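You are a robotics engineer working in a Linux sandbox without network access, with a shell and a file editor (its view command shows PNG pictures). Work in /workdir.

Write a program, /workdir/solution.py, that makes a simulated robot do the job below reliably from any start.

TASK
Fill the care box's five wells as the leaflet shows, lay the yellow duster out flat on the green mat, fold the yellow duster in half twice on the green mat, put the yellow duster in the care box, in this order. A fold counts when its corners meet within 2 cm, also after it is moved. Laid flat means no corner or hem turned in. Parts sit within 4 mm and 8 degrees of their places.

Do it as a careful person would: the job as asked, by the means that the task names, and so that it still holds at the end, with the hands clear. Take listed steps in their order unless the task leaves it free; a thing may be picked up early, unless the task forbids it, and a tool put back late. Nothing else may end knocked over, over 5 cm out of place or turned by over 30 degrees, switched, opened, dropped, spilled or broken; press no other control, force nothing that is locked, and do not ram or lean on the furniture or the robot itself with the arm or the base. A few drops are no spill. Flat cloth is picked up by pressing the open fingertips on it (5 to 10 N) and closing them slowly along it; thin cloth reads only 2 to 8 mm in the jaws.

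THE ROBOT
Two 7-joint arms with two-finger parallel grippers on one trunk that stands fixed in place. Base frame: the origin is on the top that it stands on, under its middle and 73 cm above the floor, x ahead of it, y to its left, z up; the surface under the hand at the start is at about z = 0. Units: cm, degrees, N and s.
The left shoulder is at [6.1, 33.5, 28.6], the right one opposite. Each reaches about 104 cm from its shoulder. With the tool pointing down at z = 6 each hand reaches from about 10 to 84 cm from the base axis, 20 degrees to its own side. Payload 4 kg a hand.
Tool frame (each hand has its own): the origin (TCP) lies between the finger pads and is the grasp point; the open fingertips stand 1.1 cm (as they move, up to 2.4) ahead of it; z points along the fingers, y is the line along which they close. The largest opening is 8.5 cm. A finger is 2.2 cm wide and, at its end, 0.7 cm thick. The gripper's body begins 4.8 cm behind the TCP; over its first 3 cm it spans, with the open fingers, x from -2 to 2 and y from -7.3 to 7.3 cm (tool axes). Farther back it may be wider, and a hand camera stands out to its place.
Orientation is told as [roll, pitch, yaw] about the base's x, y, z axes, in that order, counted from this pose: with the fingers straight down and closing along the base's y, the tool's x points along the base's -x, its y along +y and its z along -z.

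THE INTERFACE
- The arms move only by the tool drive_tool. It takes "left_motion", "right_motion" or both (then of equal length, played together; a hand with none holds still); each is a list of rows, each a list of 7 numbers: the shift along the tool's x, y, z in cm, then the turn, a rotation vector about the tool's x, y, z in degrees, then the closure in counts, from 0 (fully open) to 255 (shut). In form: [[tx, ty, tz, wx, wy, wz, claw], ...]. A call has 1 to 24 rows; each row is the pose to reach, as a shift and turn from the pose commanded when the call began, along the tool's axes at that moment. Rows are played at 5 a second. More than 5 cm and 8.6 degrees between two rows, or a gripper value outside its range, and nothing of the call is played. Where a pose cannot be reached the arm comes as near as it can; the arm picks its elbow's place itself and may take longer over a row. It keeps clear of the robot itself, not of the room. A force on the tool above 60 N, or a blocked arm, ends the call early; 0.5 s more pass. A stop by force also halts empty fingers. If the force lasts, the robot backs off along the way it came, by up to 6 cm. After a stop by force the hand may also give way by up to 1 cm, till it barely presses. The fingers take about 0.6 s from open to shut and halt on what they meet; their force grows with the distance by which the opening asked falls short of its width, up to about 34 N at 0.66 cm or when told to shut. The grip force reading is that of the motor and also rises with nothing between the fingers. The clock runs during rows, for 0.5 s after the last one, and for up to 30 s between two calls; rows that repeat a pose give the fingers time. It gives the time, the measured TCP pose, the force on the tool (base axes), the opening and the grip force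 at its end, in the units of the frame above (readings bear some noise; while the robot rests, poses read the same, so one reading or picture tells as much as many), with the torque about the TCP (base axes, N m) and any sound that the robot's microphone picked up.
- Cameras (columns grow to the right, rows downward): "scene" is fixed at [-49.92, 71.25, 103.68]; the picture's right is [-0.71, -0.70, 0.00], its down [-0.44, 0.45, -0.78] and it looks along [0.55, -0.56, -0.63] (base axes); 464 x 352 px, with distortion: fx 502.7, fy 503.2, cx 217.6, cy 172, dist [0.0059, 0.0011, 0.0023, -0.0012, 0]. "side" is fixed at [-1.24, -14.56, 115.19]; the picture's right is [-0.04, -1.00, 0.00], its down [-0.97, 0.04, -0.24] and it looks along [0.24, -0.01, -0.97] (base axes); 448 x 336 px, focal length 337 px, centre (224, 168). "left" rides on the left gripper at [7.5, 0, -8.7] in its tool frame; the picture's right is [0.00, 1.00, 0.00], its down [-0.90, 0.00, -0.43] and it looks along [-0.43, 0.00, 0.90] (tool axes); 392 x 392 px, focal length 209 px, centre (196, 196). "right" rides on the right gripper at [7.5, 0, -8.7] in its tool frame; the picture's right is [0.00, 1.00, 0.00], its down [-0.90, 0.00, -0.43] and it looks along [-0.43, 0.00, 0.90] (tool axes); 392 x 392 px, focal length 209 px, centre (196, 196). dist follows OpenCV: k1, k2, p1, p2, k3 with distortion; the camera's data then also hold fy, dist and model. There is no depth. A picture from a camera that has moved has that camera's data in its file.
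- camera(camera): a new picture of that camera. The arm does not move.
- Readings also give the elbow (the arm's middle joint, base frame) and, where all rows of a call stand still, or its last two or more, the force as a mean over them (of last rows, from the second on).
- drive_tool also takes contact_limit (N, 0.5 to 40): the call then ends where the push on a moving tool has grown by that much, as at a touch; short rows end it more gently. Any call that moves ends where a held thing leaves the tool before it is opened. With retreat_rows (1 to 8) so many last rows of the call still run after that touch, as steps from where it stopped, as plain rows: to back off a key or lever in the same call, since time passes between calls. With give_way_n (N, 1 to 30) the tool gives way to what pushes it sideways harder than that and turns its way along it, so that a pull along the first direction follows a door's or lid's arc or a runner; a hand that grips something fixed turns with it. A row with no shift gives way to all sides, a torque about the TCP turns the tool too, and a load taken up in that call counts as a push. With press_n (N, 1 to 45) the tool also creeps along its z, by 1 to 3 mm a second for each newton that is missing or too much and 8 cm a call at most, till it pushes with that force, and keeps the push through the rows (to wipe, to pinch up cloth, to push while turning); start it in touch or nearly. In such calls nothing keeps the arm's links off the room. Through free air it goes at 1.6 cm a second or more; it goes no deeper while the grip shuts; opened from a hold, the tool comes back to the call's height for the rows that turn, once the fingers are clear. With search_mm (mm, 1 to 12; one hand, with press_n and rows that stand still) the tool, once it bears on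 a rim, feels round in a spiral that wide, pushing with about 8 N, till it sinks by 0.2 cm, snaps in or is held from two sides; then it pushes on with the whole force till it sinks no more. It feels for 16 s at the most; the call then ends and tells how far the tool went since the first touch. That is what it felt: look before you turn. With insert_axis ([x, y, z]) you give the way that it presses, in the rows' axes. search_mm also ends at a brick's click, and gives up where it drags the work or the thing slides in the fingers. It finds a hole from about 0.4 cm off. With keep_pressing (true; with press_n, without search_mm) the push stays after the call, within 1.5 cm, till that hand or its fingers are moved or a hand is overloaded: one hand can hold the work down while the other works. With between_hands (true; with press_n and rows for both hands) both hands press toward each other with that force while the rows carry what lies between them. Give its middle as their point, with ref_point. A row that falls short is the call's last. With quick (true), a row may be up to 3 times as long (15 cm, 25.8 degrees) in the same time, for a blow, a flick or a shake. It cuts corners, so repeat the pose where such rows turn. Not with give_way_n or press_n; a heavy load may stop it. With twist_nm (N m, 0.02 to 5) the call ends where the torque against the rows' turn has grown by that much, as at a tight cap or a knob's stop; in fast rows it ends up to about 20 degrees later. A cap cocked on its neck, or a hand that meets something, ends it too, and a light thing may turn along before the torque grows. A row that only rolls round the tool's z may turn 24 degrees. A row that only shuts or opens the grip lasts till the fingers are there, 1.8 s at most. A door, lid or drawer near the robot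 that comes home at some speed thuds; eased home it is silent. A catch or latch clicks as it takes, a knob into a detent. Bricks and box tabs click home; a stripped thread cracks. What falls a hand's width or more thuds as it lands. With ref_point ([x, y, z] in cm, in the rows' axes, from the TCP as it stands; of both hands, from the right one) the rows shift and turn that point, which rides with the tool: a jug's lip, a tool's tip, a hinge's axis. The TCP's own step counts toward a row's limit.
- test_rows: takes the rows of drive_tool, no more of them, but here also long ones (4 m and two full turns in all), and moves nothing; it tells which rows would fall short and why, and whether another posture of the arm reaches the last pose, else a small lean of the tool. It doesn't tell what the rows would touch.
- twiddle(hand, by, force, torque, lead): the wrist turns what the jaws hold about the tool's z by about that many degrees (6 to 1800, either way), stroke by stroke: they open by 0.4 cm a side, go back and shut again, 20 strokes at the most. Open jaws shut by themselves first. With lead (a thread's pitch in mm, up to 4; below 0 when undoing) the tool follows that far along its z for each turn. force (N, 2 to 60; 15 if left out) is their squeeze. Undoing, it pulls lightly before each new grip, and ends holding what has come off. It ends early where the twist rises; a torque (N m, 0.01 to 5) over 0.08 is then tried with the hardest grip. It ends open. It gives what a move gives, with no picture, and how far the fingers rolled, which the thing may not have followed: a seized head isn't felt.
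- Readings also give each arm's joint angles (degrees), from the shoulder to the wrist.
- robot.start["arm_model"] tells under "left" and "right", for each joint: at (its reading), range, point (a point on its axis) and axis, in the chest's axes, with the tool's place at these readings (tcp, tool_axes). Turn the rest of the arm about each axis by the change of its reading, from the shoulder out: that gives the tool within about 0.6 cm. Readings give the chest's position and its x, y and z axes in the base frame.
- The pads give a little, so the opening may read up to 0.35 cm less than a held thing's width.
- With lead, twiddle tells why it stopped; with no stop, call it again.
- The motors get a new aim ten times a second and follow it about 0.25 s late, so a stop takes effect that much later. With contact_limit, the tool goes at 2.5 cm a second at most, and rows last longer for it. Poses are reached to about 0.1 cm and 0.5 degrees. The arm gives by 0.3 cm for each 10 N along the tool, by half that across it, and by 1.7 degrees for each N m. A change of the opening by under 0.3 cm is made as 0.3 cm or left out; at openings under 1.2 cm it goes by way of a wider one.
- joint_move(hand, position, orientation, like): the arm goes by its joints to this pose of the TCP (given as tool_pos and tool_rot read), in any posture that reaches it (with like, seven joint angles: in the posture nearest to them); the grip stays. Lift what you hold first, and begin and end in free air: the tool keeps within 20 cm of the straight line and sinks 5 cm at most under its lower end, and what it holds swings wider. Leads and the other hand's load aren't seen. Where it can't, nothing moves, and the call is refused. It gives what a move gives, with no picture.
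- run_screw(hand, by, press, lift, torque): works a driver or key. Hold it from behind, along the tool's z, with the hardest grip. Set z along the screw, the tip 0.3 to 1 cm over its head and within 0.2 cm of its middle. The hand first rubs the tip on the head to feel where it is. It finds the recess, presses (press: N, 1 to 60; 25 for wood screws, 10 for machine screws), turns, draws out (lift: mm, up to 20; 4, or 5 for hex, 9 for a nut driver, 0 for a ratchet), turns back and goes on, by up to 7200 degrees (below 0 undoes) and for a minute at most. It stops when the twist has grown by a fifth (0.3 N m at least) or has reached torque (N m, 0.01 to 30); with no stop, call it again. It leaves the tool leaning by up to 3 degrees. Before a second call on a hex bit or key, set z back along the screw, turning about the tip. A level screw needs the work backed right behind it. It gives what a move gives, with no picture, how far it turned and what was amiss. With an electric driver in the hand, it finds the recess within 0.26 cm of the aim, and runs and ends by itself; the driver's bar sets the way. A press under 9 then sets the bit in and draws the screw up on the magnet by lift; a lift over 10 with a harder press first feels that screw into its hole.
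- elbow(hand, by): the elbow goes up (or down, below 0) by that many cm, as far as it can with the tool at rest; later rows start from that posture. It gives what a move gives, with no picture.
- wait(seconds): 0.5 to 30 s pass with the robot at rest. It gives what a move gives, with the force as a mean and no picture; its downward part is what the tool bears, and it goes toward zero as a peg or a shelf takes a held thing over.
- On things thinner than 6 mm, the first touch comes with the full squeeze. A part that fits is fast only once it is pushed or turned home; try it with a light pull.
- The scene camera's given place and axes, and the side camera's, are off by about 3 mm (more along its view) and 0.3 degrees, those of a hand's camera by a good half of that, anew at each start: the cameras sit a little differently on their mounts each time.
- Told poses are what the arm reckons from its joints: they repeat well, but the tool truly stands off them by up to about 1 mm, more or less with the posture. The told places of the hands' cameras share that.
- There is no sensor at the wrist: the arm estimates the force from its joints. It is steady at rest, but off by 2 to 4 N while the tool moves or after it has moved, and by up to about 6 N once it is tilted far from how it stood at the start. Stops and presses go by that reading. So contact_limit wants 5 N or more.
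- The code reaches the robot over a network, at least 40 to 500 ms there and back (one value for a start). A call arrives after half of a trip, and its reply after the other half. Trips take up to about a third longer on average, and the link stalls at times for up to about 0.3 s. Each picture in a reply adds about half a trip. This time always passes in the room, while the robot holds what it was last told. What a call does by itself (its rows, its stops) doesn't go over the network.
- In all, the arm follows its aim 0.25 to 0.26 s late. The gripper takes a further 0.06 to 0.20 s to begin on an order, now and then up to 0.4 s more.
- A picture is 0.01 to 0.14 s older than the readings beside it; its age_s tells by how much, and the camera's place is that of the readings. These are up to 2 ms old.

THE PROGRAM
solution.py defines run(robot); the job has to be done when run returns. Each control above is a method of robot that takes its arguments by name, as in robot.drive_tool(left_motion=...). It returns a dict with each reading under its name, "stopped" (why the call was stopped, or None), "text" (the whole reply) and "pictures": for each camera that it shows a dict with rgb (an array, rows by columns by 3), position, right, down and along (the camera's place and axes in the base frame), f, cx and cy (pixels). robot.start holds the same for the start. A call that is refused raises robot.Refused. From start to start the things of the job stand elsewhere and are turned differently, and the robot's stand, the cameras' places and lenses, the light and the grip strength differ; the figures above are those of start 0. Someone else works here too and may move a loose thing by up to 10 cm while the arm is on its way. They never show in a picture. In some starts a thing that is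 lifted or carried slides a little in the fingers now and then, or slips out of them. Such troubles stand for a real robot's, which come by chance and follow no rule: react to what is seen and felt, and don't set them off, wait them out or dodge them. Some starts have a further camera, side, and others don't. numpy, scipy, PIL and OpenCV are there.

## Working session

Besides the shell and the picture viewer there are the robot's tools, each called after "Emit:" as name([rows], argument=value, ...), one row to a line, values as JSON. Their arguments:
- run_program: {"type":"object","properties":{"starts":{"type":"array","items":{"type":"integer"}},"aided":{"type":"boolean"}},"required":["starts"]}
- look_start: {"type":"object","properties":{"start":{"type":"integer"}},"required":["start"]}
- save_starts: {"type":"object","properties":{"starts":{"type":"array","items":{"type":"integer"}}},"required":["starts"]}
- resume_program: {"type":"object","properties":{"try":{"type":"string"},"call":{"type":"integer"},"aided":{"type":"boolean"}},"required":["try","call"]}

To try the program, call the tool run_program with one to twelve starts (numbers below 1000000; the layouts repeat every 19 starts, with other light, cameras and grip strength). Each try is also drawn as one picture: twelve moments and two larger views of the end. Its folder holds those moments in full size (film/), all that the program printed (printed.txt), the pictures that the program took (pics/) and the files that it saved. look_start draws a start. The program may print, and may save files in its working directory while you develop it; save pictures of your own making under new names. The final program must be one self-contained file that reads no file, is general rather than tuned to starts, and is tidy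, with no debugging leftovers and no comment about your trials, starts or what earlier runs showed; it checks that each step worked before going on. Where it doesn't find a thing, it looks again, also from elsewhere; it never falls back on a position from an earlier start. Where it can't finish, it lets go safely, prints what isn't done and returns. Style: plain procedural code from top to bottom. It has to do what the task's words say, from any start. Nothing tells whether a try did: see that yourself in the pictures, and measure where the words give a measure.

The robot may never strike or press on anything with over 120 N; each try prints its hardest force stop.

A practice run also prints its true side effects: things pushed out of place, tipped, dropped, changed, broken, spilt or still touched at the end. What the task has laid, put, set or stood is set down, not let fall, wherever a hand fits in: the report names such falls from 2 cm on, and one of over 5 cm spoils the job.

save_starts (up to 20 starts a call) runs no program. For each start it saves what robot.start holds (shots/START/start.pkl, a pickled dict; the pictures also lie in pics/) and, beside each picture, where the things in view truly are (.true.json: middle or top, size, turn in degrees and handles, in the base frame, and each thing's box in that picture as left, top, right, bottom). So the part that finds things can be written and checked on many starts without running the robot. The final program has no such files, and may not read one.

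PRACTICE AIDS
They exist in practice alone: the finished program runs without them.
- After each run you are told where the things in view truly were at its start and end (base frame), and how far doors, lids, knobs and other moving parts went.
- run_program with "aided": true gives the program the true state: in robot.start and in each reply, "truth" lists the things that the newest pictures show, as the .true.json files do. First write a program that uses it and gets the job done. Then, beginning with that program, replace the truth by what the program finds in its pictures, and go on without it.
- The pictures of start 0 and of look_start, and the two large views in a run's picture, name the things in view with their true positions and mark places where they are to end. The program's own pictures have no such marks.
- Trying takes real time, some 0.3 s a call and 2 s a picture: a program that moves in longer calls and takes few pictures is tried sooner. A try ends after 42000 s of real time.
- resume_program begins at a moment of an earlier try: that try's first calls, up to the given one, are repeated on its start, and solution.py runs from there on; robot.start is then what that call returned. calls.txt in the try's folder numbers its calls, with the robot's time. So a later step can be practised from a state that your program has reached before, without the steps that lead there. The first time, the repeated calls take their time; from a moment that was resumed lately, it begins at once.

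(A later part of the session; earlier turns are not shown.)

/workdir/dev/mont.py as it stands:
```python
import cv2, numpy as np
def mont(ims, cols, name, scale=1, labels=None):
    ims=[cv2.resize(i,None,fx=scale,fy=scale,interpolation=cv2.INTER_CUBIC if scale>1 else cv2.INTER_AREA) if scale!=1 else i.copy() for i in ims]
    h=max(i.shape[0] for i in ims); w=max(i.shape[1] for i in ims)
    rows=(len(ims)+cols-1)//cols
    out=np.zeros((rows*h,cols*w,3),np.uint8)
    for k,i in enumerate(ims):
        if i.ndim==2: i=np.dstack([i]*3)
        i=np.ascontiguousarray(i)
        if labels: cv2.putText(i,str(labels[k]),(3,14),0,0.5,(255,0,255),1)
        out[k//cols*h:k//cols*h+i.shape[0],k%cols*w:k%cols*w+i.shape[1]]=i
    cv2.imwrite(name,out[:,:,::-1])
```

```bash
cd /workdir; for n in 107 108 109 110 115 116; do echo "== $n"; sed -n '/RESULT flat/,$p' runs/056_start$n/log.txt | grep -vE "stow|carried|taken" | cut -c1-170; done
```

```text
== 107
[243.9|1968|102] RESULT flat
[243.9|1968|102] GRIPS [39.87 46.23  0.35] [38.42 18.58  0.35] cost 5 spin 3 (87, 0) (87, 0)
[255.5|2051|107] pinched [0.25, 0.25] [0.25, 0.25] gap 4.6 F 10
[255.5|2051|107] ridge duster [[26.2, 48.7, 0.3], [53.8, 47.8, 0.8], [52.2, 16.4, 0.3], [24.7, 18.0, 0.4]] 4.0 0.89
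[258.2|2078|108] hang duster [[23.5, 46.7, 3.0], [24.3, 46.7, 2.9], [23.9, 15.6, 2.9], [23.3, 15.8, 2.8]] 18.6 0.09
[261.1|2112|109] laid duster [[36.3, 46.5, 0.8], [36.9, 47.0, 0.3], [37.1, 15.3, 0.6], [36.6, 15.6, 0.7]] 2.6 0.49
[270.8|2149|115] fold1 duster [[36.3, 46.5, 0.8], [36.9, 47.0, 0.3], [37.1, 15.3, 0.6], [36.6, 15.6, 0.7]] 1.6 0.51
[270.8|2149|115] area 509 sides, cuts [32.  15.7 32.2 15.9] [0.  0.3 0.7 0.1]
[270.8|2149|115] RESULT fold1 [0.6, 0.9, 30.9, 31.2, 31.4, 31.7]
[270.8|2149|115] GRIPS [50.95 31.73  0.67] [38.17 31.19  1.58] cost 0 spin -1 (1, -9) (-179, -20)
[293.5|2336|123] pinched [0.07] [0.05] gap 4.4 F 6
[302.7|2462|127] pinched [0.35] [0.33] gap 4.7 F 8
[316.0|2681|131] pinched [0.45] [0.33] gap 5.0 F 8
[329.2|2877|135] pinched [0.6] [0.28] gap 5.3 F 8
[331.2|2906|137] arch duster [[42.9, 43.5, 0.9], [43.1, 44.7, 0.3], [49.6, 18.0, 0.6], [49.3, 19.2, 0.6]] 8.9 0.36
[345.7|3146|140] GAPS [0.28, 0.33] ahead 2.0
[350.6|3235|144] GAPS [0.28, 0.35] ahead 2.8
[355.9|3331|148] GAPS [0.28, 0.4] ahead 3.6
[355.9|3336|149] ridge duster [[42.5, 42.0, 0.8], [42.9, 43.9, 0.3], [48.0, 19.6, 0.7], [46.6, 22.4, 0.6]] 8.9 0.32
[359.9|3419|150] hang duster [[35.9, 58.3, 6.6], [36.9, 55.3, 3.3], [42.4, 52.7, 3.7], [39.8, 52.2, 6.5]] 19.4 0.11
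[363.1|3494|151] laid duster [[35.2, 35.9, 0.3], [36.3, 38.6, 0.3], [41.6, 37.6, 0.3], [39.5, 32.9, 0.3]] 6.8 0.25
[363.1|3494|151] GAPS [0.28, 0.4]
[376.4|3598|158] fold2 duster [[35.2, 35.8, 0.3], [36.1, 38.4, 0.3], [41.4, 37.5, 0.3], [39.4, 32.9, 0.3]] 5.4 0.29
[376.4|3598|158] area 276 sides, cuts [14.6 16.6 18.1 19.7] [1.  1.1 1.4 3. ]
[376.4|3598|158] RESULT fold2 [2.8, 5.0, 5.1, 5.4, 6.4, 6.4]
[376.4|3598|158] DONE
== 108
[196.2|1471|86] RESULT flat
[196.2|1472|86] GRIPS [35.33 29.77  0.35] [32.77  2.57  0.35] cost 6 spin 5 (85, 0) (85, 0)
[215.9|1675|91] pinched [0.23, 0.23] [0.23, 0.23] gap 4.6 F 10
[215.9|1675|91] ridge duster [[46.2, -1.2, 0.3], [18.9, 1.5, 0.4], [22.1, 32.3, 0.3], [49.3, 30.2, 0.3]] 4.0 0.87
[218.3|1716|92] hang duster [[20.7, -0.5, 3.1], [20.2, -0.4, 2.8], [21.2, 30.7, 3.1], [21.4, 30.6, 3.0]] 18.6 0.08
[221.2|1774|93] laid duster [[35.3, -1.2, 0.4], [34.8, -0.9, 0.4], [34.9, 30.3, 0.9], [35.0, 30.5, 0.8]] 2.5 0.48
[230.5|1815|99] fold1 duster [[35.3, -1.2, 0.4], [34.8, -0.9, 0.4], [34.9, 30.3, 0.9], [35.0, 30.5, 0.8]] 1.7 0.52
[230.5|1815|99] area 492 sides, cuts [31.7 15.4 31.4 15.8] [0.1 0.1 0.6 0.1]
[230.5|1815|99] RESULT fold1 [0.2, 0.6, 31.2, 31.4, 31.5, 31.7]
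[230.5|1815|99] GRIPS [49.34 15.92  0.67] [36.82 15.41  1.58] cost 0 spin -1 (1, -9) (-179, -20)
[245.8|1943|107] pinched [0.32] [0.32] gap 4.4 F 6
[255.5|2043|111] pinched [0.32] [0.32] gap 4.7 F 8
[263.5|2123|115] pinched [0.32] [0.32] gap 5.0 F 8
[272.6|2272|119] pinched [0.32] [0.32] gap 5.3 F 8
[274.4|2303|121] arch duster [[44.0, 4.1, 0.4], [43.7, 4.2, 0.6], [46.0, 25.2, 0.8], [45.9, 25.5, 0.7]] 12.8 0.25
[287.7|2571|124] GAPS [0.32, 0.36] ahead 3.8
[297.0|2751|128] GAPS [0.32, 0.61] ahead 4.0
[297.0|2754|129] ridge duster [[43.0, 5.8, 0.5], [42.7, 6.0, 0.5], [44.1, 23.1, 0.8], [44.2, 23.3, 0.6]] 12.5 0.21
[300.2|2826|130] LAG right [32.19 37.09 17.14] [ 0.73 -0.18 -0.05]
[300.2|2826|130] hang duster [[33.4, 37.5, 5.3], [32.8, 37.6, 5.4], [34.4, 40.0, 7.4], [34.4, 39.9, 6.4]] 22.4 0.08
[303.4|2895|131] laid duster [[33.5, 19.7, 0.3], [32.8, 18.7, 0.3], [34.7, 17.7, 1.6], [34.7, 18.3, 1.5]] 9.6 0.17
[303.4|2895|131] GAPS [0.32, 0.57]
[316.6|2984|138] fold2 duster [[33.4, 20.0, 0.3], [32.7, 18.9, 0.3], [34.2, 18.1, 1.4], [34.2, 18.6, 1.3]] 2.4 0.27
[316.6|2984|138] area 255 sides, cuts [16.1 16.8 16.3 15.2] [1.9 0.3 0.4 0.1]
[316.6|2984|138] RESULT fold2 [0.5, 1.3, 1.8, 1.9, 2.0, 2.3]
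[318.5|2989|140] LAG right [23.05  6.42  3.34] [-0.54  0.24 -0.23]
[320.2|2994|143] LAG right [28.58 18.77  7.34] [-0.6   0.19 -0.21]
[320.2|2996|144] GRIPS [35.78  3.1   0.85] cost 0 spin 0 (-16, 0)
[329.1|3098|149] pinched [1.05] [0.36] gap 3.1 F 8
[337.2|3210|156] area 257 sides, cuts [15.8 17.  16.3 15.2] [1.5 0.4 0.4 0.1]
[337.2|3210|156] DONE
== 109
[136.8| 862|60] RESULT flat
[136.8| 863|60] GRIPS [40.69 45.88  0.35] [43.95 18.78  0.35] cost 5 spin -7 (97, 0) (97, 0)
[152.2|1063|65] LAG right [44.12 19.05  5.02] [-0.15 -0.26 -0.66]
[152.2|1063|65] pinched [0.26, 0.61] [0.26, 0.26] gap 4.6 F 10
[152.2|1063|65] ridge duster [[30.3, 15.3, 0.3], [26.5, 46.7, 0.3], [54.2, 49.8, 0.3], [58.1, 18.6, 0.5]] 3.9 0.89
[155.1|1114|66] hang duster [[24.2, 15.0, 2.7], [22.3, 46.6, 2.7], [23.7, 46.7, 2.9], [24.4, 15.0, 2.8]] 18.5 0.08
[158.0|1180|67] laid duster [[36.4, 15.0, 0.4], [36.3, 46.8, 0.5], [36.9, 46.7, 0.3], [37.0, 15.1, 0.3]] 2.5 0.49
[167.4|1216|73] fold1 duster [[36.4, 15.0, 0.4], [36.3, 46.8, 0.5], [36.9, 46.7, 0.3], [37.0, 15.1, 0.3]] 1.7 0.51
[167.4|1216|73] area 499 sides, cuts [31.8 15.7 31.5 15.8] [0.1 0.2 0.3 0. ]
[167.4|1216|73] RESULT fold1 [0.6, 0.6, 31.6, 31.7, 31.7, 31.8]
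[167.4|1216|73] GRIPS [50.79 31.45  0.67] [38.11 30.97  1.58] cost 0 spin -1 (1, -9) (-179, -20)
[188.4|1449|81] pinched [0.67] [0.35] gap 4.4 F 6
[190.2|1474|83] arch duster [[39.4, 18.7, 0.4], [38.9, 43.7, 0.5], [39.2, 43.6, 0.3], [39.7, 18.7, 0.3]] 7.0 0.41
[207.5|1704|86] GAPS [0.35, 0.61] ahead 0.6
[207.5|1708|87] ridge duster [[38.9, 20.0, 0.4], [38.2, 41.6, 0.5], [38.6, 41.6, 0.3], [39.2, 20.0, 0.3]] 7.1 0.37
[211.0|1772|88] hang duster [[35.2, 54.4, 4.3], [33.5, 57.5, 6.1], [34.0, 56.3, 4.9], [34.9, 55.4, 4.3]] 18.3 0.09
[214.1|1831|89] laid duster [[33.7, 34.8, 0.3], [33.7, 35.6, 1.0], [34.0, 36.1, 0.7], [34.5, 36.1, 0.5]] 6.1 0.23
[214.1|1831|89] GAPS [0.35, 0.61]
[219.6|1883|94] TEST right hand would fall short: row 8, 9, 10 (row 8: joint 7 at its end (1 is at the shoulder); short by 0.7 cm and 16.0 degrees; another posture of the
[219.6|1883|95] TEST right hand would fall short: row 7, 8, 9, 10 (row 7: the arm would meet the robot's body; short by 0.4 cm and 3.0 degrees; another posture of the arm
[219.6|1885|96] TEST right hand would fall short: row 8, 9, 10 (row 8: joint 7 at its end (1 is at the shoulder); short by 4.0 cm and 22.0 degrees; another posture of the
[219.6|1886|97] TEST right hand would fall short: row 6, 7, 8, 9, 10 (row 6: the arm would meet the robot's body; short by 0.6 cm and 7.0 degrees; another posture of the 
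[219.6|1887|98] TEST right hand would fall short: row 5, 6, 7, 8, 9, 10 (row 5: joint 4 at its end (1 is at the shoulder); short by 1.7 cm and 15.0 degrees; another postu
[235.2|1926|104] fold2 duster [[33.6, 34.9, 0.3], [33.7, 35.8, 0.9], [34.0, 36.3, 0.7], [34.5, 36.2, 0.5]] 2.1 0.27
[235.2|1926|104] area 258 sides, cuts [16.3 16.2 16.3 15.5] [0.2 0.5 0.2 0.2]
[235.2|1926|104] RESULT fold2 [0.5, 0.6, 1.0, 1.1, 1.5, 1.6]
[239.8|1941|110] GRIPS [44.19 22.5   0.85] cost 0 spin 0 (11, 0)
[249.3|2019|115] pinched [0.77] [0.45] gap 3.1 F 8
[258.0|2097|122] area 256 sides, cuts [16.  16.  16.2 15.7] [0.2 0.5 0.1 0.1]
[258.0|2097|122] DONE
== 110
[199.4|1434|86] RESULT flat
[199.4|1434|86] GRIPS [38.89 35.04  0.35] [40.84  7.93  0.35] cost 6 spin -4 (94, 0) (94, 0)
[217.9|1621|91] pinched [0.22, 0.55] [0.22, 0.22] gap 4.6 F 10
[217.9|1621|91] ridge duster [[27.8, 4.8, 0.5], [25.1, 36.2, 0.3], [52.6, 38.4, 0.6], [55.0, 6.7, 0.3]] 4.1 0.88
[220.7|1665|92] hang duster [[22.8, 4.8, 2.9], [23.1, 36.4, 2.9], [23.3, 36.6, 2.7], [23.0, 4.9, 3.1]] 18.5 0.09
[224.5|1736|93] laid duster [[36.6, 4.7, 0.8], [36.2, 36.2, 0.4], [36.4, 36.4, 0.3], [37.1, 4.6, 0.3]] 2.6 0.5
[235.4|1786|99] fold1 duster [[36.5, 4.7, 0.8], [36.2, 36.2, 0.4], [36.4, 36.4, 0.3], [37.1, 4.6, 0.3]] 1.7 0.52
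[235.4|1786|99] area 498 sides, cuts [31.2 15.7 31.8 15.9] [0.1 0.5 0.6 0.1]
[235.4|1786|99] RESULT fold1 [0.3, 0.8, 31.5, 31.6, 31.7, 31.8]
[235.4|1786|99] GRIPS [50.61 21.3   0.67] [37.87 20.86  1.58] cost 0 spin -1 (1, -9) (-179, -20)
[257.6|1959|107] pinched [0.22] [0.22] gap 4.4 F 6
[272.1|2148|111] pinched [0.55] [0.37] gap 4.7 F 8
[274.4|2198|113] arch duster [[41.6, 8.4, 0.8], [41.7, 33.4, 0.5], [41.7, 33.7, 0.3], [41.7, 8.2, 0.5]] 8.4 0.37
[289.0|2481|116] GAPS [0.37, 0.41] ahead 1.9
[289.0|2490|117] ridge duster [[40.3, 11.4, 0.7], [40.0, 29.7, 0.5], [39.8, 30.2, 0.3], [40.4, 11.4, 0.4]] 8.4 0.32
[292.6|2557|118] hang duster [[35.4, 43.7, 5.0], [35.0, 47.3, 7.8], [35.0, 46.4, 5.4], [35.7, 43.8, 4.9]] 19.2 0.09
[295.9|2624|119] laid duster [[34.8, 24.7, 0.3], [34.5, 24.2, 0.7], [34.3, 25.5, 0.3], [35.2, 25.4, 0.3]] 6.5 0.22
[295.9|2624|119] GAPS [0.37, 0.41]
[303.6|2698|124] TEST right hand would fall short: row 9, 10 (row 9: joint 7 at its end (1 is at the shoulder); short by 1.0 cm and 24.0 degrees; another posture of the a
[303.6|2700|125] TEST right hand would fall short: row 8, 9, 10 (row 8: the arm would meet the robot's body; short by 1.6 cm and 9.0 degrees; another posture of the arm r
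[303.6|2702|126] TEST right hand would fall short: row 9, 10 (row 9: joint 7 at its end (1 is at the shoulder); short by 4.6 cm and 24.0 degrees; another posture of the a
[303.6|2705|127] TEST right hand would fall short: row 8, 9, 10 (row 8: the arm would meet the robot's body; short by 7.8 cm and 23.0 degrees; another posture of the arm 
[303.6|2707|128] TEST right hand would fall short: row 8, 9, 10 (row 8: joint 7 at its end (1 is at the shoulder); short by 1.2 cm and 4.0 degrees; another posture of the
[320.2|2749|134] fold2 duster [[34.8, 24.6, 0.3], [34.5, 24.7, 0.7], [34.3, 25.5, 0.3], [35.2, 25.4, 0.4]] 2.0 0.27
[320.2|2749|134] area 254 sides, cuts [16.  15.9 16.4 15.4] [0.8 0.3 0.4 0.1]
[320.2|2749|134] RESULT fold2 [0.5, 0.9, 0.9, 0.9, 1.0, 1.0]
[325.4|2766|140] GRIPS [43.64 11.54  0.85] cost 0 spin 0 (10, 0)
[335.4|2847|145] pinched [0.81] [0.41] gap 3.1 F 8
[345.5|2970|152] area 259 sides, cuts [16.1 16.3 16.4 15.6] [0.6 0.4 0.4 0.1]
[345.5|2970|152] DONE
== 115
[169.3|1278|77] RESULT flat
[169.3|1278|77] GRIPS [37.64 28.44  0.35] [37.75  1.24  0.35] cost 7 spin -0 (90, 0) (90, 0)
[184.4|1419|82] pinched [0.52, 0.65] [0.23, 0.23] gap 4.6 F 10
[184.4|1419|82] ridge duster [[51.8, -1.1, 0.3], [24.2, -1.3, 0.3], [24.0, 30.4, 0.3], [51.5, 30.6, 0.3]] 3.9 0.91
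[186.8|1458|83] hang duster [[23.2, -5.7, 2.7], [23.1, -5.7, 3.3], [23.0, 25.8, 2.7], [23.2, 25.6, 2.7]] 18.5 0.09
[189.7|1505|84] laid duster [[37.1, -6.0, 0.3], [36.7, -5.9, 0.3], [36.5, 25.8, 1.0], [36.8, 25.7, 0.8]] 2.5 0.47
[200.1|1548|90] fold1 duster [[37.1, -6.0, 0.3], [36.7, -5.9, 0.3], [36.5, 25.8, 1.0], [36.8, 25.7, 0.8]] 1.7 0.49
[200.1|1548|90] area 496 sides, cuts [31.8 15.7 31.8 15.4] [0.1 0.3 0.4 0.1]
[200.1|1548|90] RESULT fold1 [0.4, 0.4, 31.6, 31.7, 31.7, 31.8]
[200.1|1548|90] GRIPS [50.88 10.77  0.67] [38.35 10.53  1.58] cost 0 spin 0 (0, -9) (180, -20)
[219.8|1756|98] pinched [0.49] [0.43] gap 4.4 F 6
[221.4|1795|100] arch duster [[39.4, -3.9, 0.3], [39.3, -3.7, 0.4], [40.2, 22.5, 1.1], [40.2, 22.6, 1.0]] 6.8 0.41
[234.2|2009|103] GAPS [0.43, 1.15] ahead 0.2
[240.0|2101|107] GAPS [0.43, 1.08] ahead 0.2
[245.6|2225|111] GAPS [0.43, 1.08] ahead 0.2
[257.2|2299|119] fold2 duster [[40.5, -4.4, 0.3], [39.9, -3.1, 0.3], [39.0, 20.3, 1.1], [39.1, 20.4, 1.0]] 4.1 0.41
[257.2|2299|119] area 390 sides, cuts [25.2 15.6 24.8 15.7] [0.4 0.  0.7 0.3]
[257.2|2299|119] RESULT fold2 [0.2, 1.4, 23.4, 23.5, 24.8, 24.8]
[257.2|2299|119] DONE
== 116
[160.8|1301|75] RESULT flat
[160.8|1302|75] GRIPS [38.37 38.41  0.35] [38.26 11.17  0.35] cost 5 spin 0 (90, 0) (90, 0)
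[172.5|1412|80] pinched [0.25, 0.25] [0.25, 0.25] gap 4.6 F 10
[172.5|1412|80] ridge duster [[24.7, 41.0, 0.3], [51.9, 39.9, 1.5], [52.2, 8.8, 0.3], [24.6, 9.6, 1.2]] 4.0 0.88
[175.0|1454|81] hang duster [[23.2, 36.5, 3.0], [24.4, 35.3, 3.1], [23.6, 4.5, 2.6], [22.6, 5.1, 2.7]] 18.5 0.09
[178.0|1505|82] laid duster [[36.4, 36.3, 0.3], [38.3, 34.4, 0.3], [37.0, 4.2, 0.3], [36.5, 4.8, 1.3]] 2.7 0.5
[188.0|1544|88] fold1 duster [[36.4, 36.3, 0.3], [38.3, 34.4, 0.3], [37.0, 4.2, 0.3], [36.5, 4.9, 1.3]] 1.8 0.52
[188.0|1544|88] area 499 sides, cuts [31.4 15.8 32.2 15.6] [0.1 0.6 0.4 0. ]
[188.0|1544|88] RESULT fold1 [1.3, 2.7, 29.6, 30.2, 31.4, 32.1]
[188.0|1544|88] GRIPS [50.75 20.87  0.67] [38.13 20.72  1.58] cost 0 spin 0 (0, -9) (180, -20)
[207.8|1744|96] pinched [0.53] [0.47] gap 4.4 F 6
[209.4|1778|98] arch duster [[38.7, 33.3, 0.3], [40.4, 31.6, 0.3], [39.5, 7.9, 0.3], [39.2, 8.6, 1.3]] 7.0 0.41
[213.1|1844|101] GAPS [0.47, 0.47] ahead 0.1
[213.1|1846|102] ridge duster [[38.1, 31.6, 0.3], [40.0, 30.1, 0.3], [38.8, 9.7, 0.3], [38.6, 10.3, 1.4]] 7.0 0.37
[216.1|1907|103] hang duster [[34.1, 47.3, 5.1], [36.3, 46.3, 5.0], [35.4, 45.9, 3.9], [35.9, 44.1, 4.3]] 18.3 0.09
[219.3|1958|104] laid duster [[33.0, 25.6, 2.0], [35.2, 25.0, 0.7], [34.3, 26.1, 0.3], [35.7, 23.7, 0.3]] 5.7 0.23
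[219.3|1958|104] GAPS [0.47, 0.47]
[225.1|1993|109] TEST right hand would fall short: row 9, 10 (row 9: joint 7 at its end (1 is at the shoulder); short by 1.0 cm and 24.0 degrees; another posture of the a
[225.1|1994|110] TEST right hand would fall short: row 9, 10 (row 9: joint 7 at its end (1 is at the shoulder); short by 4.5 cm and 23.0 degrees; another posture of the a
[225.1|1995|111] TEST right hand would fall short: row 9, 10 (row 9: joint 7 at its end (1 is at the shoulder); short by 4.8 cm and 24.0 degrees; another posture of the a
[225.1|1997|112] TEST right hand would fall short: row 8, 9, 10 (row 8: the arm would meet the robot's body; short by 7.3 cm and 21.0 degrees; another posture of the arm 
[225.1|1998|113] TEST right hand would fall short: row 8, 9, 10 (row 8: joint 7 at its end (1 is at the shoulder); short by 1.2 cm and 4.0 degrees; another posture of the
[239.8|2036|119] fold2 duster [[33.1, 25.7, 2.1], [35.2, 25.1, 0.7], [34.3, 26.2, 0.3], [35.7, 23.8, 0.3]] 2.9 0.27
[239.8|2036|119] area 261 sides, cuts [16.1 16.6 16.4 15.5] [0.8 0.2 0.2 0.1]
[239.8|2036|119] RESULT fold2 [1.4, 1.5, 2.2, 2.6, 2.8, 3.7]
[243.1|2046|125] GRIPS [43.95 13.06  0.85] cost 0 spin 0 (13, 0)
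[251.7|2114|130] pinched [0.75] [0.6] gap 3.1 F 8
[259.9|2207|137] area 267 sides, cuts [16.2 16.8 16.7 15.6] [0.4 0.3 0.3 0.2]
[259.9|2207|137] DONE
```

```bash
cd /workdir; for n in 105 106 107 111 112 114; do echo "== $n"; sed '/RESULT flat/,$d' runs/056_start$n/log.txt | grep -vE " duster |GRIPS" | cut -c1-130; done
```

```text
== 105
[ 28.1|  82|12] area 300 sides, cuts [36.1  6.1 13.2 43.5] [ 0.1  1.4  4.3 14.2]
[ 47.2| 239|17] pinched [0.36] [0.19] gap 3.6 F 7
[ 65.8| 413|26] area 482 sides, cuts [16.7 21.8 46.1 22.7] [1.7 5.  5.1 2.6]
[ 74.1| 441|29] LAY span 22.2 to 180 var 4.2 7 0.3
[ 84.0| 606|31] pinched [0.24, 0.31] [0.24, 0.19] gap 4.2 F 7
[ 90.7| 681|33] SHORT [61.59 47.39 33.01] stopped in row 12 (left hand): the force on the tool changed by as much as was asked; th
[ 90.7| 681|33] pull 3.0 [0.24, 0.19]
[ 90.7| 681|33] taut 22.2 -> 27.0
[108.0| 820|41] area 510 sides, cuts [34.9  7.8 36.6 32. ] [3.7 0.3 7.1 1.1]
[116.5| 848|44] LAY span 26.2 to 0 var 2.8 5 0
[129.0|1065|46] pinched [0.29, 0.29] [0.24, 0.29] gap 2.8 F 5
[133.9|1138|48] SHORT [16.42 46.88 32.54] stopped in row 4 (left hand): the force on the tool changed by as much as was asked; the
[133.9|1138|48] pull 1.5 [0.24, 0.29]
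[133.9|1138|48] taut 26.2 -> 27.1
[148.9|1245|56] area 952 sides, cuts [31.1 30.9 30.8 31. ] [1.  0.3 1.8 0.4]
[180.5|1421|71] area 976 sides, cuts [31.4 31.1 31.  31.5] [0.5 0.3 1.6 0.1]
[180.5|1421|71] UNROLL 2
[203.8|1542|81] area 972 sides, cuts [31.6 31.5 30.8 31. ] [0.6 0.2 1.5 0.2]
[234.8|1690|96] area 980 sides, cuts [31.1 31.3 31.5 31.6] [0.7 0.3 1.6 0.2]
[234.8|1690|96] UNROLL 2
[256.1|1792|106] area 976 sides, cuts [31.5 31.5 31.1 31. ] [0.5 0.3 1.6 0.2]
[276.9|1897|116] area 985 sides, cuts [31.2 31.3 31.7 31.4] [0.4 0.3 1.4 0.2]
[276.9|1897|116] FAILED time
== 106
[ 25.8|  74|12] area 310 sides, cuts [26.6  9.5 13.5 37.4] [0.3 0.9 4.2 7.5]
[ 25.8|  74|12] ASKEW left [20.2, 61.82, 36.39] F [-0.6, -0.4, 0.4] gap 8.53 gf 0.0 q [ 12 -11  72  99   4  80  59]
[ 47.6| 209|19] pinched [0.41] [0.2] gap 3.6 F 7
[ 65.0| 373|28] area 419 sides, cuts [31.8 25.6 22.6 20.8] [0.9 5.  0.5 4.4]
[ 65.0| 373|28] ASKEW left [30.15, 33.77, 42.34] F [0.0, 0.6, -0.3] gap 8.53 gf 0.0 q [-69 -23 -36  98 -18  94  32]
[ 75.8| 411|33] LAY span 17.5 to 180 var 4.2 7 0.3
[ 83.4| 536|35] LAG right [26.91 43.13  5.28] [-0.38 -0.26 -0.58]
[ 83.4| 536|35] pinched [0.24, 0.27] [0.24, 0.27] gap 4.2 F 7
[ 91.8| 649|37] SHORT [59.03 37.49 34.33] stopped in row 6 (left hand): the force on the tool changed by as much as was asked; the
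[ 91.8| 649|37] pull 1.9 [0.24, 0.27]
[ 91.8| 649|37] taut 17.5 -> 19.0
[104.7| 739|45] area 577 sides, cuts [22.1 26.8 22.6 25.7] [1.9 1.2 0.1 0.6]
[112.1| 764|48] LAY span 16.8 to 0 var 4.2 7 0.3
[117.4| 872|50] pinched [0.31, 0.41] [0.31, 0.41] gap 4.2 F 7
[121.9| 971|52] SHORT [15.09 36.44 34.55] stopped in row 4 (left hand): the force on the tool changed by as much as was asked; the
[121.9| 971|52] pull 2.4 [0.31, 0.41]
[121.9| 971|52] taut 16.8 -> 17.7
[136.7|1132|60] area 731 sides, cuts [20.7 28.5 30.2 30.8] [1.3 0.9 3.3 0.7]
[142.2|1152|63] LAY span 22.7 to 180 var 4.2 7 -0.1
[151.8|1301|65] LAG right [32.66 40.97  5.2 ] [-0.19 -0.29 -0.62]
[151.8|1301|65] pinched [0.68, 0.65] [0.24, 0.24] gap 4.2 F 7
[157.7|1404|67] SHORT [57.96 38.9  33.05] stopped in row 4 (left hand): the force on the tool changed by as much as was asked; the
[157.7|1404|67] pull 1.7 [0.27, 0.27]
[157.7|1404|67] taut 22.7 -> 23.4
[171.0|1533|75] area 937 sides, cuts [31.7 30.4 30.5 30.9] [0.9 2.9 0.3 1.7]
[199.1|1672|90] area 983 sides, cuts [31.8 31.1 31.6 31.3] [0.3 2.4 0.  0.5]
[199.1|1672|90] UNROLL 1
[214.9|1755|100] area 981 sides, cuts [31.9 31.2 31.2 31.5] [0.4 2.6 0.1 0.5]
[245.7|1918|115] area 973 sides, cuts [31.6 31.5 31.4 30.7] [0.3 2.4 0.6 0.6]
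[245.7|1918|115] UNROLL 1
[263.7|2000|125] area 973 sides, cuts [31.9 31.4 31.  31. ] [0.3 2.4 0.6 0.3]
[295.6|2171|140] area 977 sides, cuts [31.4 31.5 31.8 30.8] [0.3 2.3 0.6 0.5]
[295.6|2171|140] FAILED time
== 107
[ 25.0|  80|12] area 284 sides, cuts [ 8.8 24.1 15.2 32. ] [1.  3.5 3.4 3.1]
[ 37.1| 159|17] pinched [0.15] [0.15] gap 3.6 F 7
[ 50.3| 308|21] pinched [0.33] [0.28] gap 3.9 F 9
[ 67.0| 453|30] area 410 sides, cuts [38.5 22.2 34.8 14. ] [9.7 0.4 5.4 1.2]
[ 74.7| 480|33] LAY span 23.2 to 180 var 4.2 7 0.3
[ 85.6| 647|35] pinched [0.25, 0.2] [0.25, 0.2] gap 4.2 F 7
[ 92.1| 721|37] SHORT [62.87 48.59 32.78] stopped in row 13 (left hand): the force on the tool changed by as much as was asked; th
[ 92.1| 721|37] pull 1.9 [0.25, 0.2]
[ 92.1| 721|37] taut 23.2 -> 28.4
[107.5| 817|45] area 568 sides, cuts [28.3 33.1 25.2 21.5] [0.3 4.5 1.  2.7]
[116.3| 843|48] LAY span 23.1 to 0 var 4.2 7 0.3
[123.5| 954|50] pinched [0.2, 0.2] [0.2, 0.2] gap 4.2 F 7
[128.7|1045|52] SHORT [16.62 44.55 32.86] stopped in row 4 (left hand): the force on the tool changed by as much as was asked; the
[128.7|1045|52] pull 2.5 [0.2, 0.2]
[128.7|1045|52] taut 23.1 -> 24.1
[144.7|1201|60] area 880 sides, cuts [31.5 29.5 30.6 27.5] [1.5 0.1 0.6 0.8]
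[153.7|1232|63] LAY span 26.5 to 180 var 4.2 7 -0.1
[168.5|1433|65] pinched [0.25, 0.45] [0.25, 0.25] gap 4.2 F 7
[173.7|1520|67] SHORT [62.95 46.97 32.45] stopped in row 4 (left hand): the force on the tool changed by as much as was asked; the
[173.7|1520|67] pull -0.5 [0.25, 0.25]
[175.0|1536|68] SHORT [62.82 47.18 32.53] stopped in row 3 (left hand): the force on the tool changed by as much as was asked; the
[175.0|1536|68] pull 0.0 [0.25, 0.25]
[176.7|1564|69] SHORT [62.91 47.99 32.52] stopped in row 5 (left hand): the force on the tool changed by as much as was asked; the
[176.7|1564|69] pull 1.1 [0.25, 0.25]
[176.7|1564|69] taut 26.5 -> 28.3
[180.4|1620|70] LAG right [25.94 19.85  4.65] [-0.5   0.76  0.07]
[182.6|1650|71] LAG right [26.94 19.85  3.22] [-0.65  0.86  0.02]
[184.9|1676|72] LAG right [24.9  19.85 14.17] [-0.55  0.7   0.08]
[188.3|1685|74] LAG right [24.   -2.15 26.35] [-0.26  0.49 -0.28]
[192.0|1698|77] area 931 sides, cuts [31.3 30.7 31.6 28.6] [0.6 0.4 1.1 0.6]
[196.4|1710|79] LAG right [48.39 20.78  8.7 ] [-0.58  1.01 -0.02]
[223.9|1878|92] area 992 sides, cuts [31.7 30.9 31.8 31.7] [0.4 0.4 0.6 0.4]
[223.9|1878|92] SLIDE
[243.9|1968|102] area 988 sides, cuts [31.8 31.1 31.6 31.3] [0.4 0.4 0.5 0.4]
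== 111
[ 24.8|  73|12] area 281 sides, cuts [ 7.4 21.6 19.4 26.4] [0.3 2.1 4.4 2.4]
[ 24.8|  73|12] ASKEW left [25.39, 56.79, 36.33] F [2.1, 1.5, 0.5] gap 8.51 gf 0.0 q [ 16 -13  60 102   6  79  44]
[ 46.1| 251|19] pinched [0.45] [0.25] gap 3.6 F 7
[ 63.3| 421|28] area 279 sides, cuts [10.7 13.8 34.2 20.4] [2.  1.3 3.  1. ]
[ 63.3| 421|28] ASKEW left [35.35, 28.69, 42.36] F [1.4, 0.0, -0.8] gap 8.51 gf 0.1 q [ -85   20 -120   92   22   92  -34]
[ 79.0| 470|33] LAY span 25.2 to 180 var 4.2 7 0.3
[ 90.0| 655|35] pinched [0.25, 0.56] [0.25, 0.36] gap 4.2 F 7
[ 97.1| 747|37] pull 2.1 [0.25, 0.36]
[ 97.1| 747|37] taut 25.2 -> 33.0
[114.0|1003|45] area 414 sides, cuts [10.4 22.6 39.9 21.1] [0.9 0.1 2.7 1.6]
[122.2|1033|48] LAY span 21.5 to 0 var 2.8 5 0
[132.5|1219|50] pinched [0.2, 0.17] [0.0, 0.0] gap 2.8 F 5
[141.5|1330|54] pinched [0.0] [0.0] gap 3.1 F 7
[155.7|1547|58] pinched [0.45] [0.17] gap 3.4 F 7
[164.7|1665|62] pinched [0.2] [0.2] gap 3.1 F 7
[171.1|1750|64] SHORT [15.51 36.68 33.11] stopped in row 10 (left hand): the force on the tool changed by as much as was asked; th
[171.1|1750|64] pull 2.1 [0.17, 0.2]
[171.1|1750|64] taut 21.5 -> 25.5
[187.0|1878|72] area 813 sides, cuts [29.4 27.1 31.8 26.5] [1.1 0.8 0.9 0.5]
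[187.0|1878|72] FAILED time
== 112
[ 28.1|  85|12] area 297 sides, cuts [10.  21.  16.8 31.2] [2.5 2.1 3.6 2.6]
[ 28.1|  85|12] ASKEW left [25.29, 51.52, 36.34] F [-0.7, -0.3, 3.3] gap 8.51 gf 0.0 q [ 23 -23  49 107  14  81  23]
[ 45.1| 191|19] pinched [0.29] [0.29] gap 3.6 F 7
[ 61.3| 374|28] area 313 sides, cuts [28.7 15.3 38.9  9.3] [0.7 3.5 0.4 3.8]
[ 61.3| 374|28] ASKEW left [35.35, 23.69, 42.25] F [-1.2, -1.3, 1.1] gap 8.51 gf 0.2 q [ -74   16 -116   90   20   90  -40]
[ 75.2| 419|33] LAY span 17.0 to 180 var 4.2 7 0.3
[ 90.7| 672|35] pinched [0.16, 0.72] [0.16, 0.35] gap 4.2 F 7
[ 96.1| 734|37] SHORT [64.18 27.92 34.25] stopped in row 7 (left hand): the force on the tool changed by as much as was asked; the
[ 96.1| 734|37] pull 1.5 [0.16, 0.35]
[ 96.1| 734|37] taut 17.0 -> 19.6
[109.6| 841|45] area 444 sides, cuts [25.4 25.4 15.4 28.8] [0.  0.4 1.1 6.9]
[117.8| 869|48] LAY span 21.1 to 0 var 2.8 5 0
[123.2| 970|50] pinched [0.19, 0.19] [0.19, 0.19] gap 2.8 F 5
[128.5|1069|52] SHORT [15.28 29.41 33.21] stopped in row 6 (left hand): the force on the tool changed by as much as was asked; the
[128.5|1069|52] pull 1.4 [0.19, 0.19]
[128.5|1069|52] taut 21.1 -> 23.1
[142.9|1211|60] area 904 sides, cuts [28.1 30.8 31.8 30.4] [1.1 1.5 1.  1.4]
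[151.1|1239|63] LAY span 26.4 to 180 var 4.2 7 -0.1
[161.3|1381|65] pinched [0.45, 0.24] [0.19, 0.24] gap 4.2 F 7
[166.4|1461|67] SHORT [62.88 32.04 32.63] stopped in row 5 (left hand): the force on the tool changed by as much as was asked; the
[166.4|1461|67] pull 2.1 [0.19, 0.24]
[166.4|1461|67] taut 26.4 -> 27.5
[180.2|1580|75] area 915 sides, cuts [31.3 29.2 30.6 30. ] [0.5 0.3 0.3 1.6]
[210.2|1728|90] area 962 sides, cuts [30.8 30.3 31.5 31.7] [0.4 0.4 0.7 1.1]
[210.2|1728|90] UNROLL 3
[225.8|1810|100] area 975 sides, cuts [31.1 31.1 31.8 31.1] [0.4 0.3 0.5 1.3]
[254.8|1964|115] area 971 sides, cuts [31.2 30.4 31.7 31.4] [0.4 0.5 0.2 1. ]
[254.8|1964|115] UNROLL 3
[272.0|2053|125] area 971 sides, cuts [31.2 30.9 31.6 30.9] [0.5 0.6 0.2 1.2]
[302.2|2197|140] area 976 sides, cuts [31.4 30.4 31.6 31.6] [0.3 0.5 0.3 1.2]
[302.2|2197|140] FAILED time
== 114
[ 27.4|  83|12] area 292 sides, cuts [ 8.7 23.  17.1 32.2] [0.4 4.  3.5 3.6]
[ 38.8| 164|17] pinched [0.16] [0.16] gap 3.6 F 7
[ 54.4| 336|26] area 491 sides, cuts [32.8 14.9 40.  18.3] [1.5 3.2 3.  6.7]
[ 61.1| 359|29] LAY span 25.4 to 180 var 4.2 7 0.3
[ 72.3| 520|31] pinched [0.23, 0.4] [0.23, 0.2] gap 4.2 F 7
[ 79.2| 623|33] pull 4.8 [0.23, 0.2]
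[ 79.2| 623|33] taut 25.4 -> 32.7
[ 92.9| 715|41] area 611 sides, cuts [34.4 35.9 36.   9.5] [1.2 8.4 0.9 4.4]
[ 99.0| 733|44] LAY span 18.3 to 180 var 2.8 5 0
[108.8| 851|46] pinched [0.29, 0.23] [0.29, 0.23] gap 2.8 F 5
[114.4| 955|48] SHORT [64.23 16.46 34.02] stopped in row 3 (left hand): the force on the tool changed by as much as was asked; the
[114.4| 955|48] pull 1.2 [0.29, 0.23]
[115.7| 977|49] SHORT [64.2  16.85 33.96] stopped in row 4 (left hand): the force on the tool changed by as much as was asked; the
[115.7| 977|49] pull 0.3 [0.29, 0.23]
[116.8| 994|50] SHORT [64.19 17.06 33.99] stopped in row 3 (left hand): the force on the tool changed by as much as was asked; the
[116.8| 994|50] pull 0.4 [0.29, 0.23]
[116.8| 994|50] taut 18.3 -> 19.4
[120.5|1064|51] LAG right [26.17 -3.07  4.8 ] [-0.26  0.64  0.12]
[121.9|1090|52] LAG right [27.15 -3.07  3.35] [-0.24  0.75  0.08]
[124.2|1115|53] LAG right [25.11 -3.07 14.3 ] [-0.24  0.63  0.09]
[130.7|1136|58] area 884 sides, cuts [30.8 30.8 30.  29.1] [1.8 0.9 4.3 1.2]
[130.7|1136|58] ASKEW right [23.97, -27.07, 26.06] F [1.0, 0.9, 1.0] gap 8.51 gf 0.0 q [-47 -21 -42 126 -16  71  13]
[142.9|1178|63] LAY span 23.3 to 0 var 4.2 7 -0.1
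[152.3|1326|65] pinched [0.23, 0.43] [0.23, 0.23] gap 4.2 F 7
[157.2|1411|67] SHORT [16.32 19.34 32.89] stopped in row 5 (left hand): the force on the tool changed by as much as was asked; the
[157.2|1411|67] pull 1.6 [0.23, 0.23]
[157.2|1411|67] taut 23.3 -> 24.6
[171.5|1544|75] area 912 sides, cuts [30.3 30.2 31.8 28.8] [0.9 0.6 1.5 0.4]
[199.0|1689|90] area 966 sides, cuts [31.2 30.6 31.5 31.2] [0.6 0.5 1.2 0.6]
[199.0|1689|90] UNROLL 2
[218.0|1796|100] area 967 sides, cuts [31.7 30.9 30.9 31. ] [0.6 0.3 1.2 0.8]
[245.3|1953|115] area 979 sides, cuts [31.2 31.  31.7 31.3] [0.6 0.3 1.3 0.1]
[245.3|1953|115] UNROLL 2
[264.1|2039|125] area 980 sides, cuts [31.5 31.3 31.3 31.2] [0.7 0.3 1.2 0.2]
[292.0|2165|140] area 974 sides, cuts [31.2 30.8 31.7 31.3] [0.7 0.4 1.3 0.1]
[292.0|2165|140] FAILED time
```

```bash
cd /workdir; for n in 105 106 112 114; do echo "== $n"; tac runs/056_start$n/log.txt | sed '/LAY span/q' | tac | grep -E "duster|UNROLL|GRIPS|LAY" | cut -c1-150; done; python3 dev/t39.py 2>&1 | head -3; cat dev/t39.py
```

```text
== 105
[116.5| 848|44] LAY span 26.2 to 0 var 2.8 5 0
[133.9|1138|48] hang duster [[17.0, 48.8, 2.3], [17.8, 47.6, 28.3], [16.2, 17.7, 30.1], [17.8, 21.1, 3.3]] 31.5 0.11
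[137.7|1195|49] laid duster [[25.1, 49.2, 0.3], [54.6, 46.9, 0.5], [52.9, 17.8, 2.0], [26.3, 20.0, 0.3]] 3.7 0.94
[148.9|1245|56] op duster [[25.1, 49.2, 0.3], [56.2, 48.2, 0.6], [55.6, 18.0, 0.3], [26.3, 20.0, 0.3]] 1.2 0.97
[148.9|1245|56] GRIPS [52.15 45.32  0.35] [51.69 21.99  0.5 ] cost 11 spin 0 (-45, 0) (45, 8)
[160.1|1322|61] GRIPS [29.05 44.92  0.5 ] [28.46 21.92  0.35] cost 11 spin 0 (45, -8) (134, 0)
[180.5|1421|71] smooth duster [[27.7, 46.8, 0.3], [59.1, 46.2, 0.7], [58.9, 15.0, 0.3], [29.1, 17.1, 0.3]] 1.1 1.0
[180.5|1421|71] UNROLL 2
[180.5|1422|71] GRIPS [56.82 44.42  0.35] [29.08 17.29  0.35] cost 5 spin 0 (-46, 0) (134, 0)
[203.8|1542|81] smooth duster [[30.6, 49.8, 0.3], [62.3, 49.3, 0.5], [61.8, 18.1, 0.1], [32.2, 20.1, 0.3]] 0.9 0.99
[203.8|1542|81] GRIPS [58.38 45.9   0.35] [57.71 22.11  1.06] cost 106 spin 0 (-45, 0) (14, 40)
[215.2|1597|86] GRIPS [34.69 45.53  0.35] [34.47 22.49  0.35] cost 4 spin 0 (45, 0) (134, 0)
[234.8|1690|96] smooth duster [[29.0, 44.9, 0.3], [60.6, 44.8, 0.7], [61.3, 14.2, 0.1], [31.3, 14.9, 0.3]] 0.9 1.0
[234.8|1690|96] UNROLL 2
[234.8|1690|96] GRIPS [58.39 43.18  0.35] [31.46 15.12  0.35] cost 5 spin 0 (-44, 0) (136, 0)
[256.1|1792|106] smooth duster [[31.9, 47.8, 0.3], [63.6, 48.1, 0.5], [63.8, 16.9, 0.1], [34.4, 18.1, 0.3]] 0.9 0.98
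[256.1|1793|106] GRIPS [36.   43.81  0.35] [36.44 20.45  0.35] cost 4 spin 0 (46, 0) (136, 0)
[276.9|1897|116] smooth duster [[29.0, 45.1, 0.3], [60.7, 45.2, 0.7], [61.2, 14.2, 0.1], [31.1, 14.9, 0.3]] 0.8 1.0
== 106
[142.2|1152|63] LAY span 22.7 to 180 var 4.2 7 -0.1
[157.7|1404|67] hang duster [[57.9, 42.3, 4.1], [61.0, 13.4, 8.7], [57.1, 13.8, 30.0], [58.2, 40.4, 31.0]] 33.1 0.15
[161.6|1466|68] laid duster [[47.0, 45.5, 0.3], [47.5, 15.6, 1.6], [19.9, 13.5, 2.2], [21.3, 40.0, 2.4]] 4.6 0.86
[171.0|1533|75] op duster [[47.0, 45.5, 0.3], [47.5, 15.7, 1.6], [18.7, 12.7, 0.9], [20.6, 40.2, 0.3]] 1.8 0.94
[171.0|1533|75] GRIPS [43.7  41.78  0.35] [44.76 18.    0.35] cost 3 spin 0 (-41, 0) (47, 0)
[181.3|1582|80] GRIPS [22.4  38.78  0.8 ] [21.59 17.29  0.35] cost 27 spin 0 (47, -24) (137, 0)
[199.1|1672|90] smooth duster [[45.6, 46.9, 0.3], [47.9, 15.7, 1.3], [17.1, 12.2, 0.5], [17.8, 41.2, 0.3]] 1.3 1.0
[199.1|1672|90] UNROLL 1
[199.1|1672|90] GRIPS [17.04 41.88  0.8 ] [45.77 17.29  0.35] cost 30 spin 0 (49, -24) (64, 0)
[214.9|1755|100] smooth duster [[50.1, 43.2, 0.3], [52.5, 11.9, 1.3], [21.4, 8.7, 0.6], [22.2, 36.9, 0.3]] 1.3 0.99
[214.9|1755|100] GRIPS [46.36 39.    0.35] [48.5  15.05  0.5 ] cost 10 spin 0 (-39, 0) (50, -8)
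[226.6|1835|105] GRIPS [23.87 35.87  0.8 ] [24.85 13.25  0.35] cost 28 spin 0 (50, -24) (140, 0)
[245.7|1918|115] smooth duster [[47.9, 46.3, 0.3], [50.5, 15.4, 1.3], [19.5, 12.8, 0.7], [19.7, 40.5, 0.3]] 1.3 0.99
[245.7|1918|115] UNROLL 1
[245.7|1919|115] GRIPS [18.85 41.27  0.8 ] [48.26 16.86  0.35] cost 45 spin 0 (51, -24) (111, 0)
[263.7|2000|125] smooth duster [[52.3, 42.8, 0.3], [55.1, 11.6, 1.3], [24.0, 9.2, 0.7], [24.3, 36.6, 0.3]] 1.3 0.98
[263.7|2000|125] GRIPS [48.5  38.61  0.35] [51.07 14.71  0.5 ] cost 107 spin 0 (141, 0) (95, -8)
[276.8|2068|130] GRIPS [25.58 35.56  0.8 ] [27.88 12.99  0.35] cost 29 spin 0 (51, -24) (141, 0)
[295.6|2171|140] smooth duster [[50.9, 46.0, 0.3], [53.2, 15.4, 1.3], [22.2, 12.6, 0.7], [22.8, 40.9, 0.3]] 1.3 0.99
== 112
[151.1|1239|63] LAY span 26.4 to 180 var 4.2 7 -0.1
[166.4|1461|67] hang duster [[64.8, 31.9, 2.5], [64.1, 5.8, 3.1], [62.5, 3.4, 30.0], [61.1, 33.7, 29.3]] 31.7 0.08
[170.1|1524|68] laid duster [[54.1, 34.2, 0.3], [52.6, 4.5, 1.5], [25.8, 3.1, 2.2], [24.5, 33.0, 1.5]] 3.6 0.9
[180.2|1580|75] op duster [[54.1, 34.2, 0.3], [52.6, 4.5, 1.5], [24.6, 3.3, 0.3], [23.6, 34.0, 0.8]] 1.9 0.93
[180.2|1581|75] GRIPS [50.37 30.13  0.35] [50.17  6.78  0.35] cost 2 spin 0 (-43, 0) (43, 0)
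[191.6|1632|80] GRIPS [28.71 29.6   0.65] [27.84  6.92  0.35] cost 21 spin 0 (43, -16) (135, 0)
[210.2|1728|90] smooth duster [[56.0, 29.6, 0.3], [54.3, 0.2, 1.5], [24.1, -1.3, 0.3], [25.3, 29.9, 0.9]] 1.5 0.98
[210.2|1728|90] UNROLL 3
[210.2|1728|90] GRIPS [27.72 27.91  0.65] [54.06  0.29  0.65] cost 43 spin 0 (30, -16) (30, 16)
[225.8|1810|100] smooth duster [[54.1, 32.0, 0.3], [52.6, 2.4, 1.4], [22.9, 0.6, 0.3], [22.7, 32.2, 0.7]] 1.4 0.98
[225.8|1811|100] GRIPS [50.28 28.11  0.35] [50.12  4.79  0.35] cost 2 spin 0 (-45, 0) (45, 0)
[236.6|1876|105] GRIPS [26.94 28.34  0.8 ] [26.72  4.41  0.35] cost 29 spin 0 (44, -24) (135, 0)
[254.8|1964|115] smooth duster [[54.8, 29.1, 0.3], [53.1, -0.9, 1.5], [22.5, -1.6, 0.3], [23.7, 29.5, 0.7]] 1.5 0.98
[254.8|1964|115] UNROLL 3
[254.8|1964|115] GRIPS [26.44 27.74  0.8 ] [52.69 -0.64  0.35] cost 47 spin 0 (43, -24) (103, 0)
[272.0|2053|125] smooth duster [[52.8, 31.4, 0.3], [50.9, 1.5, 1.3], [20.9, 0.4, 0.4], [21.4, 31.7, 0.6]] 1.3 0.99
[272.0|2054|125] GRIPS [48.85 27.55  0.35] [48.46  4.16  0.35] cost 2 spin 0 (-46, 0) (44, 0)
[283.5|2110|130] GRIPS [25.65 28.08  0.8 ] [25.23  4.32  0.35] cost 29 spin 0 (43, -24) (135, 0)
[302.2|2197|140] smooth duster [[53.5, 27.7, 0.3], [51.6, -2.5, 1.3], [21.2, -3.1, 0.4], [22.4, 28.0, 0.7]] 1.3 0.98
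== 114
[142.9|1178|63] LAY span 23.3 to 0 var 4.2 7 -0.1
[157.2|1411|67] hang duster [[16.2, -7.0, 30.1], [15.4, -6.1, 3.8], [15.0, 23.9, 3.8], [16.0, 22.6, 32.3]] 33.0 0.1
[161.1|1474|68] laid duster [[53.4, -7.0, 2.2], [28.2, -6.3, 0.3], [26.3, 23.3, 0.3], [53.0, 22.0, 4.1]] 4.8 0.87
[171.5|1544|75] op duster [[56.3, -6.5, 0.3], [28.9, -5.7, 0.3], [27.8, 24.1, 0.3], [56.9, 22.7, 0.3]] 2.3 0.93
[171.5|1545|75] GRIPS [53.86 19.57  0.35] [52.15 -2.82  0.35] cost 2 spin 0 (-46, 0) (42, 0)
[181.6|1609|80] GRIPS [31.39 20.4   0.5 ] [30.86 -3.32  0.35] cost 14 spin 0 (42, -8) (136, 0)
[199.0|1689|90] smooth duster [[58.4, -10.0, 0.3], [28.8, -8.4, 0.3], [28.3, 21.4, 0.3], [59.2, 21.0, 0.3]] 1.3 0.99
[199.0|1689|90] UNROLL 2
[199.0|1690|90] GRIPS [57.1  18.88  0.35] [28.74 -8.06  0.35] cost 5 spin 0 (-47, 0) (133, 0)
[218.0|1796|100] smooth duster [[60.8, -7.9, 0.1], [31.4, -5.9, 0.3], [30.7, 23.4, 0.3], [62.1, 23.4, 0.1]] 1.0 0.98
[218.0|1796|100] GRIPS [58.01 19.72  0.35] [57.04 -4.08  0.65] cost 21 spin 0 (-46, 0) (43, -16)
[228.2|1867|105] GRIPS [34.83 19.7   0.35] [33.76 -3.39  0.35] cost 6 spin 0 (43, 0) (133, 0)
[245.3|1953|115] smooth duster [[58.8, -11.0, 0.3], [28.8, -8.2, 0.3], [29.1, 22.1, 0.3], [60.3, 20.1, 0.3]] 1.1 1.0
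[245.3|1953|115] UNROLL 2
[245.3|1954|115] GRIPS [57.93 18.4   0.35] [28.78 -7.9   0.35] cost 5 spin 0 (-48, 0) (132, 0)
[264.1|2039|125] smooth duster [[61.5, -8.8, 0.1], [31.6, -5.7, 0.3], [31.8, 24.3, 0.3], [63.1, 22.7, 0.1]] 1.0 1.0
[264.1|2039|125] GRIPS [59.   19.22  0.35] [57.48 -4.44  0.65] cost 22 spin 0 (-48, 0) (42, -16)
[274.1|2087|130] GRIPS [35.5  20.19  0.35] [34.03 -3.25  0.35] cost 6 spin 0 (42, 0) (132, 0)
[292.0|2165|140] smooth duster [[58.3, -11.4, 0.3], [28.4, -7.6, 0.3], [29.7, 22.6, 0.3], [60.9, 19.5, 0.1]] 0.9 1.0
Traceback (most recent call last):
  File "/workdir/dev/t39.py", line 4, in <module>
    for spec in sys.argv[2].split('+'):
import sys,glob,pickle,cv2; sys.path.insert(0,'dev')
from mont import mont
fs=[]
for spec in sys.argv[2].split('+'):
    n,r=spec.split(':'); a,b=map(int,r.split('-'))
    for k in range(a,b+1): fs+=glob.glob('runs/%s_start%s/p%02d_*.pkl'%(sys.argv[1],n,k))
x0,y0,x1,y1=map(int,sys.argv[5].split(','))
mont([cv2.resize(pickle.load(open(f,'rb'))['pic']['rgb'][y0:y1,x0:x1].copy(),None,fx=float(sys.argv[4]),fy=float(sys.argv[4]),interpolation=cv2.INTER_CUBIC) for f in fs],int(sys.argv[3]),'v/a.png',1,labels=[f.split('start')[1].split('/')[0]+' '+f.split('/')[-1][:-4] for f in fs])
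```

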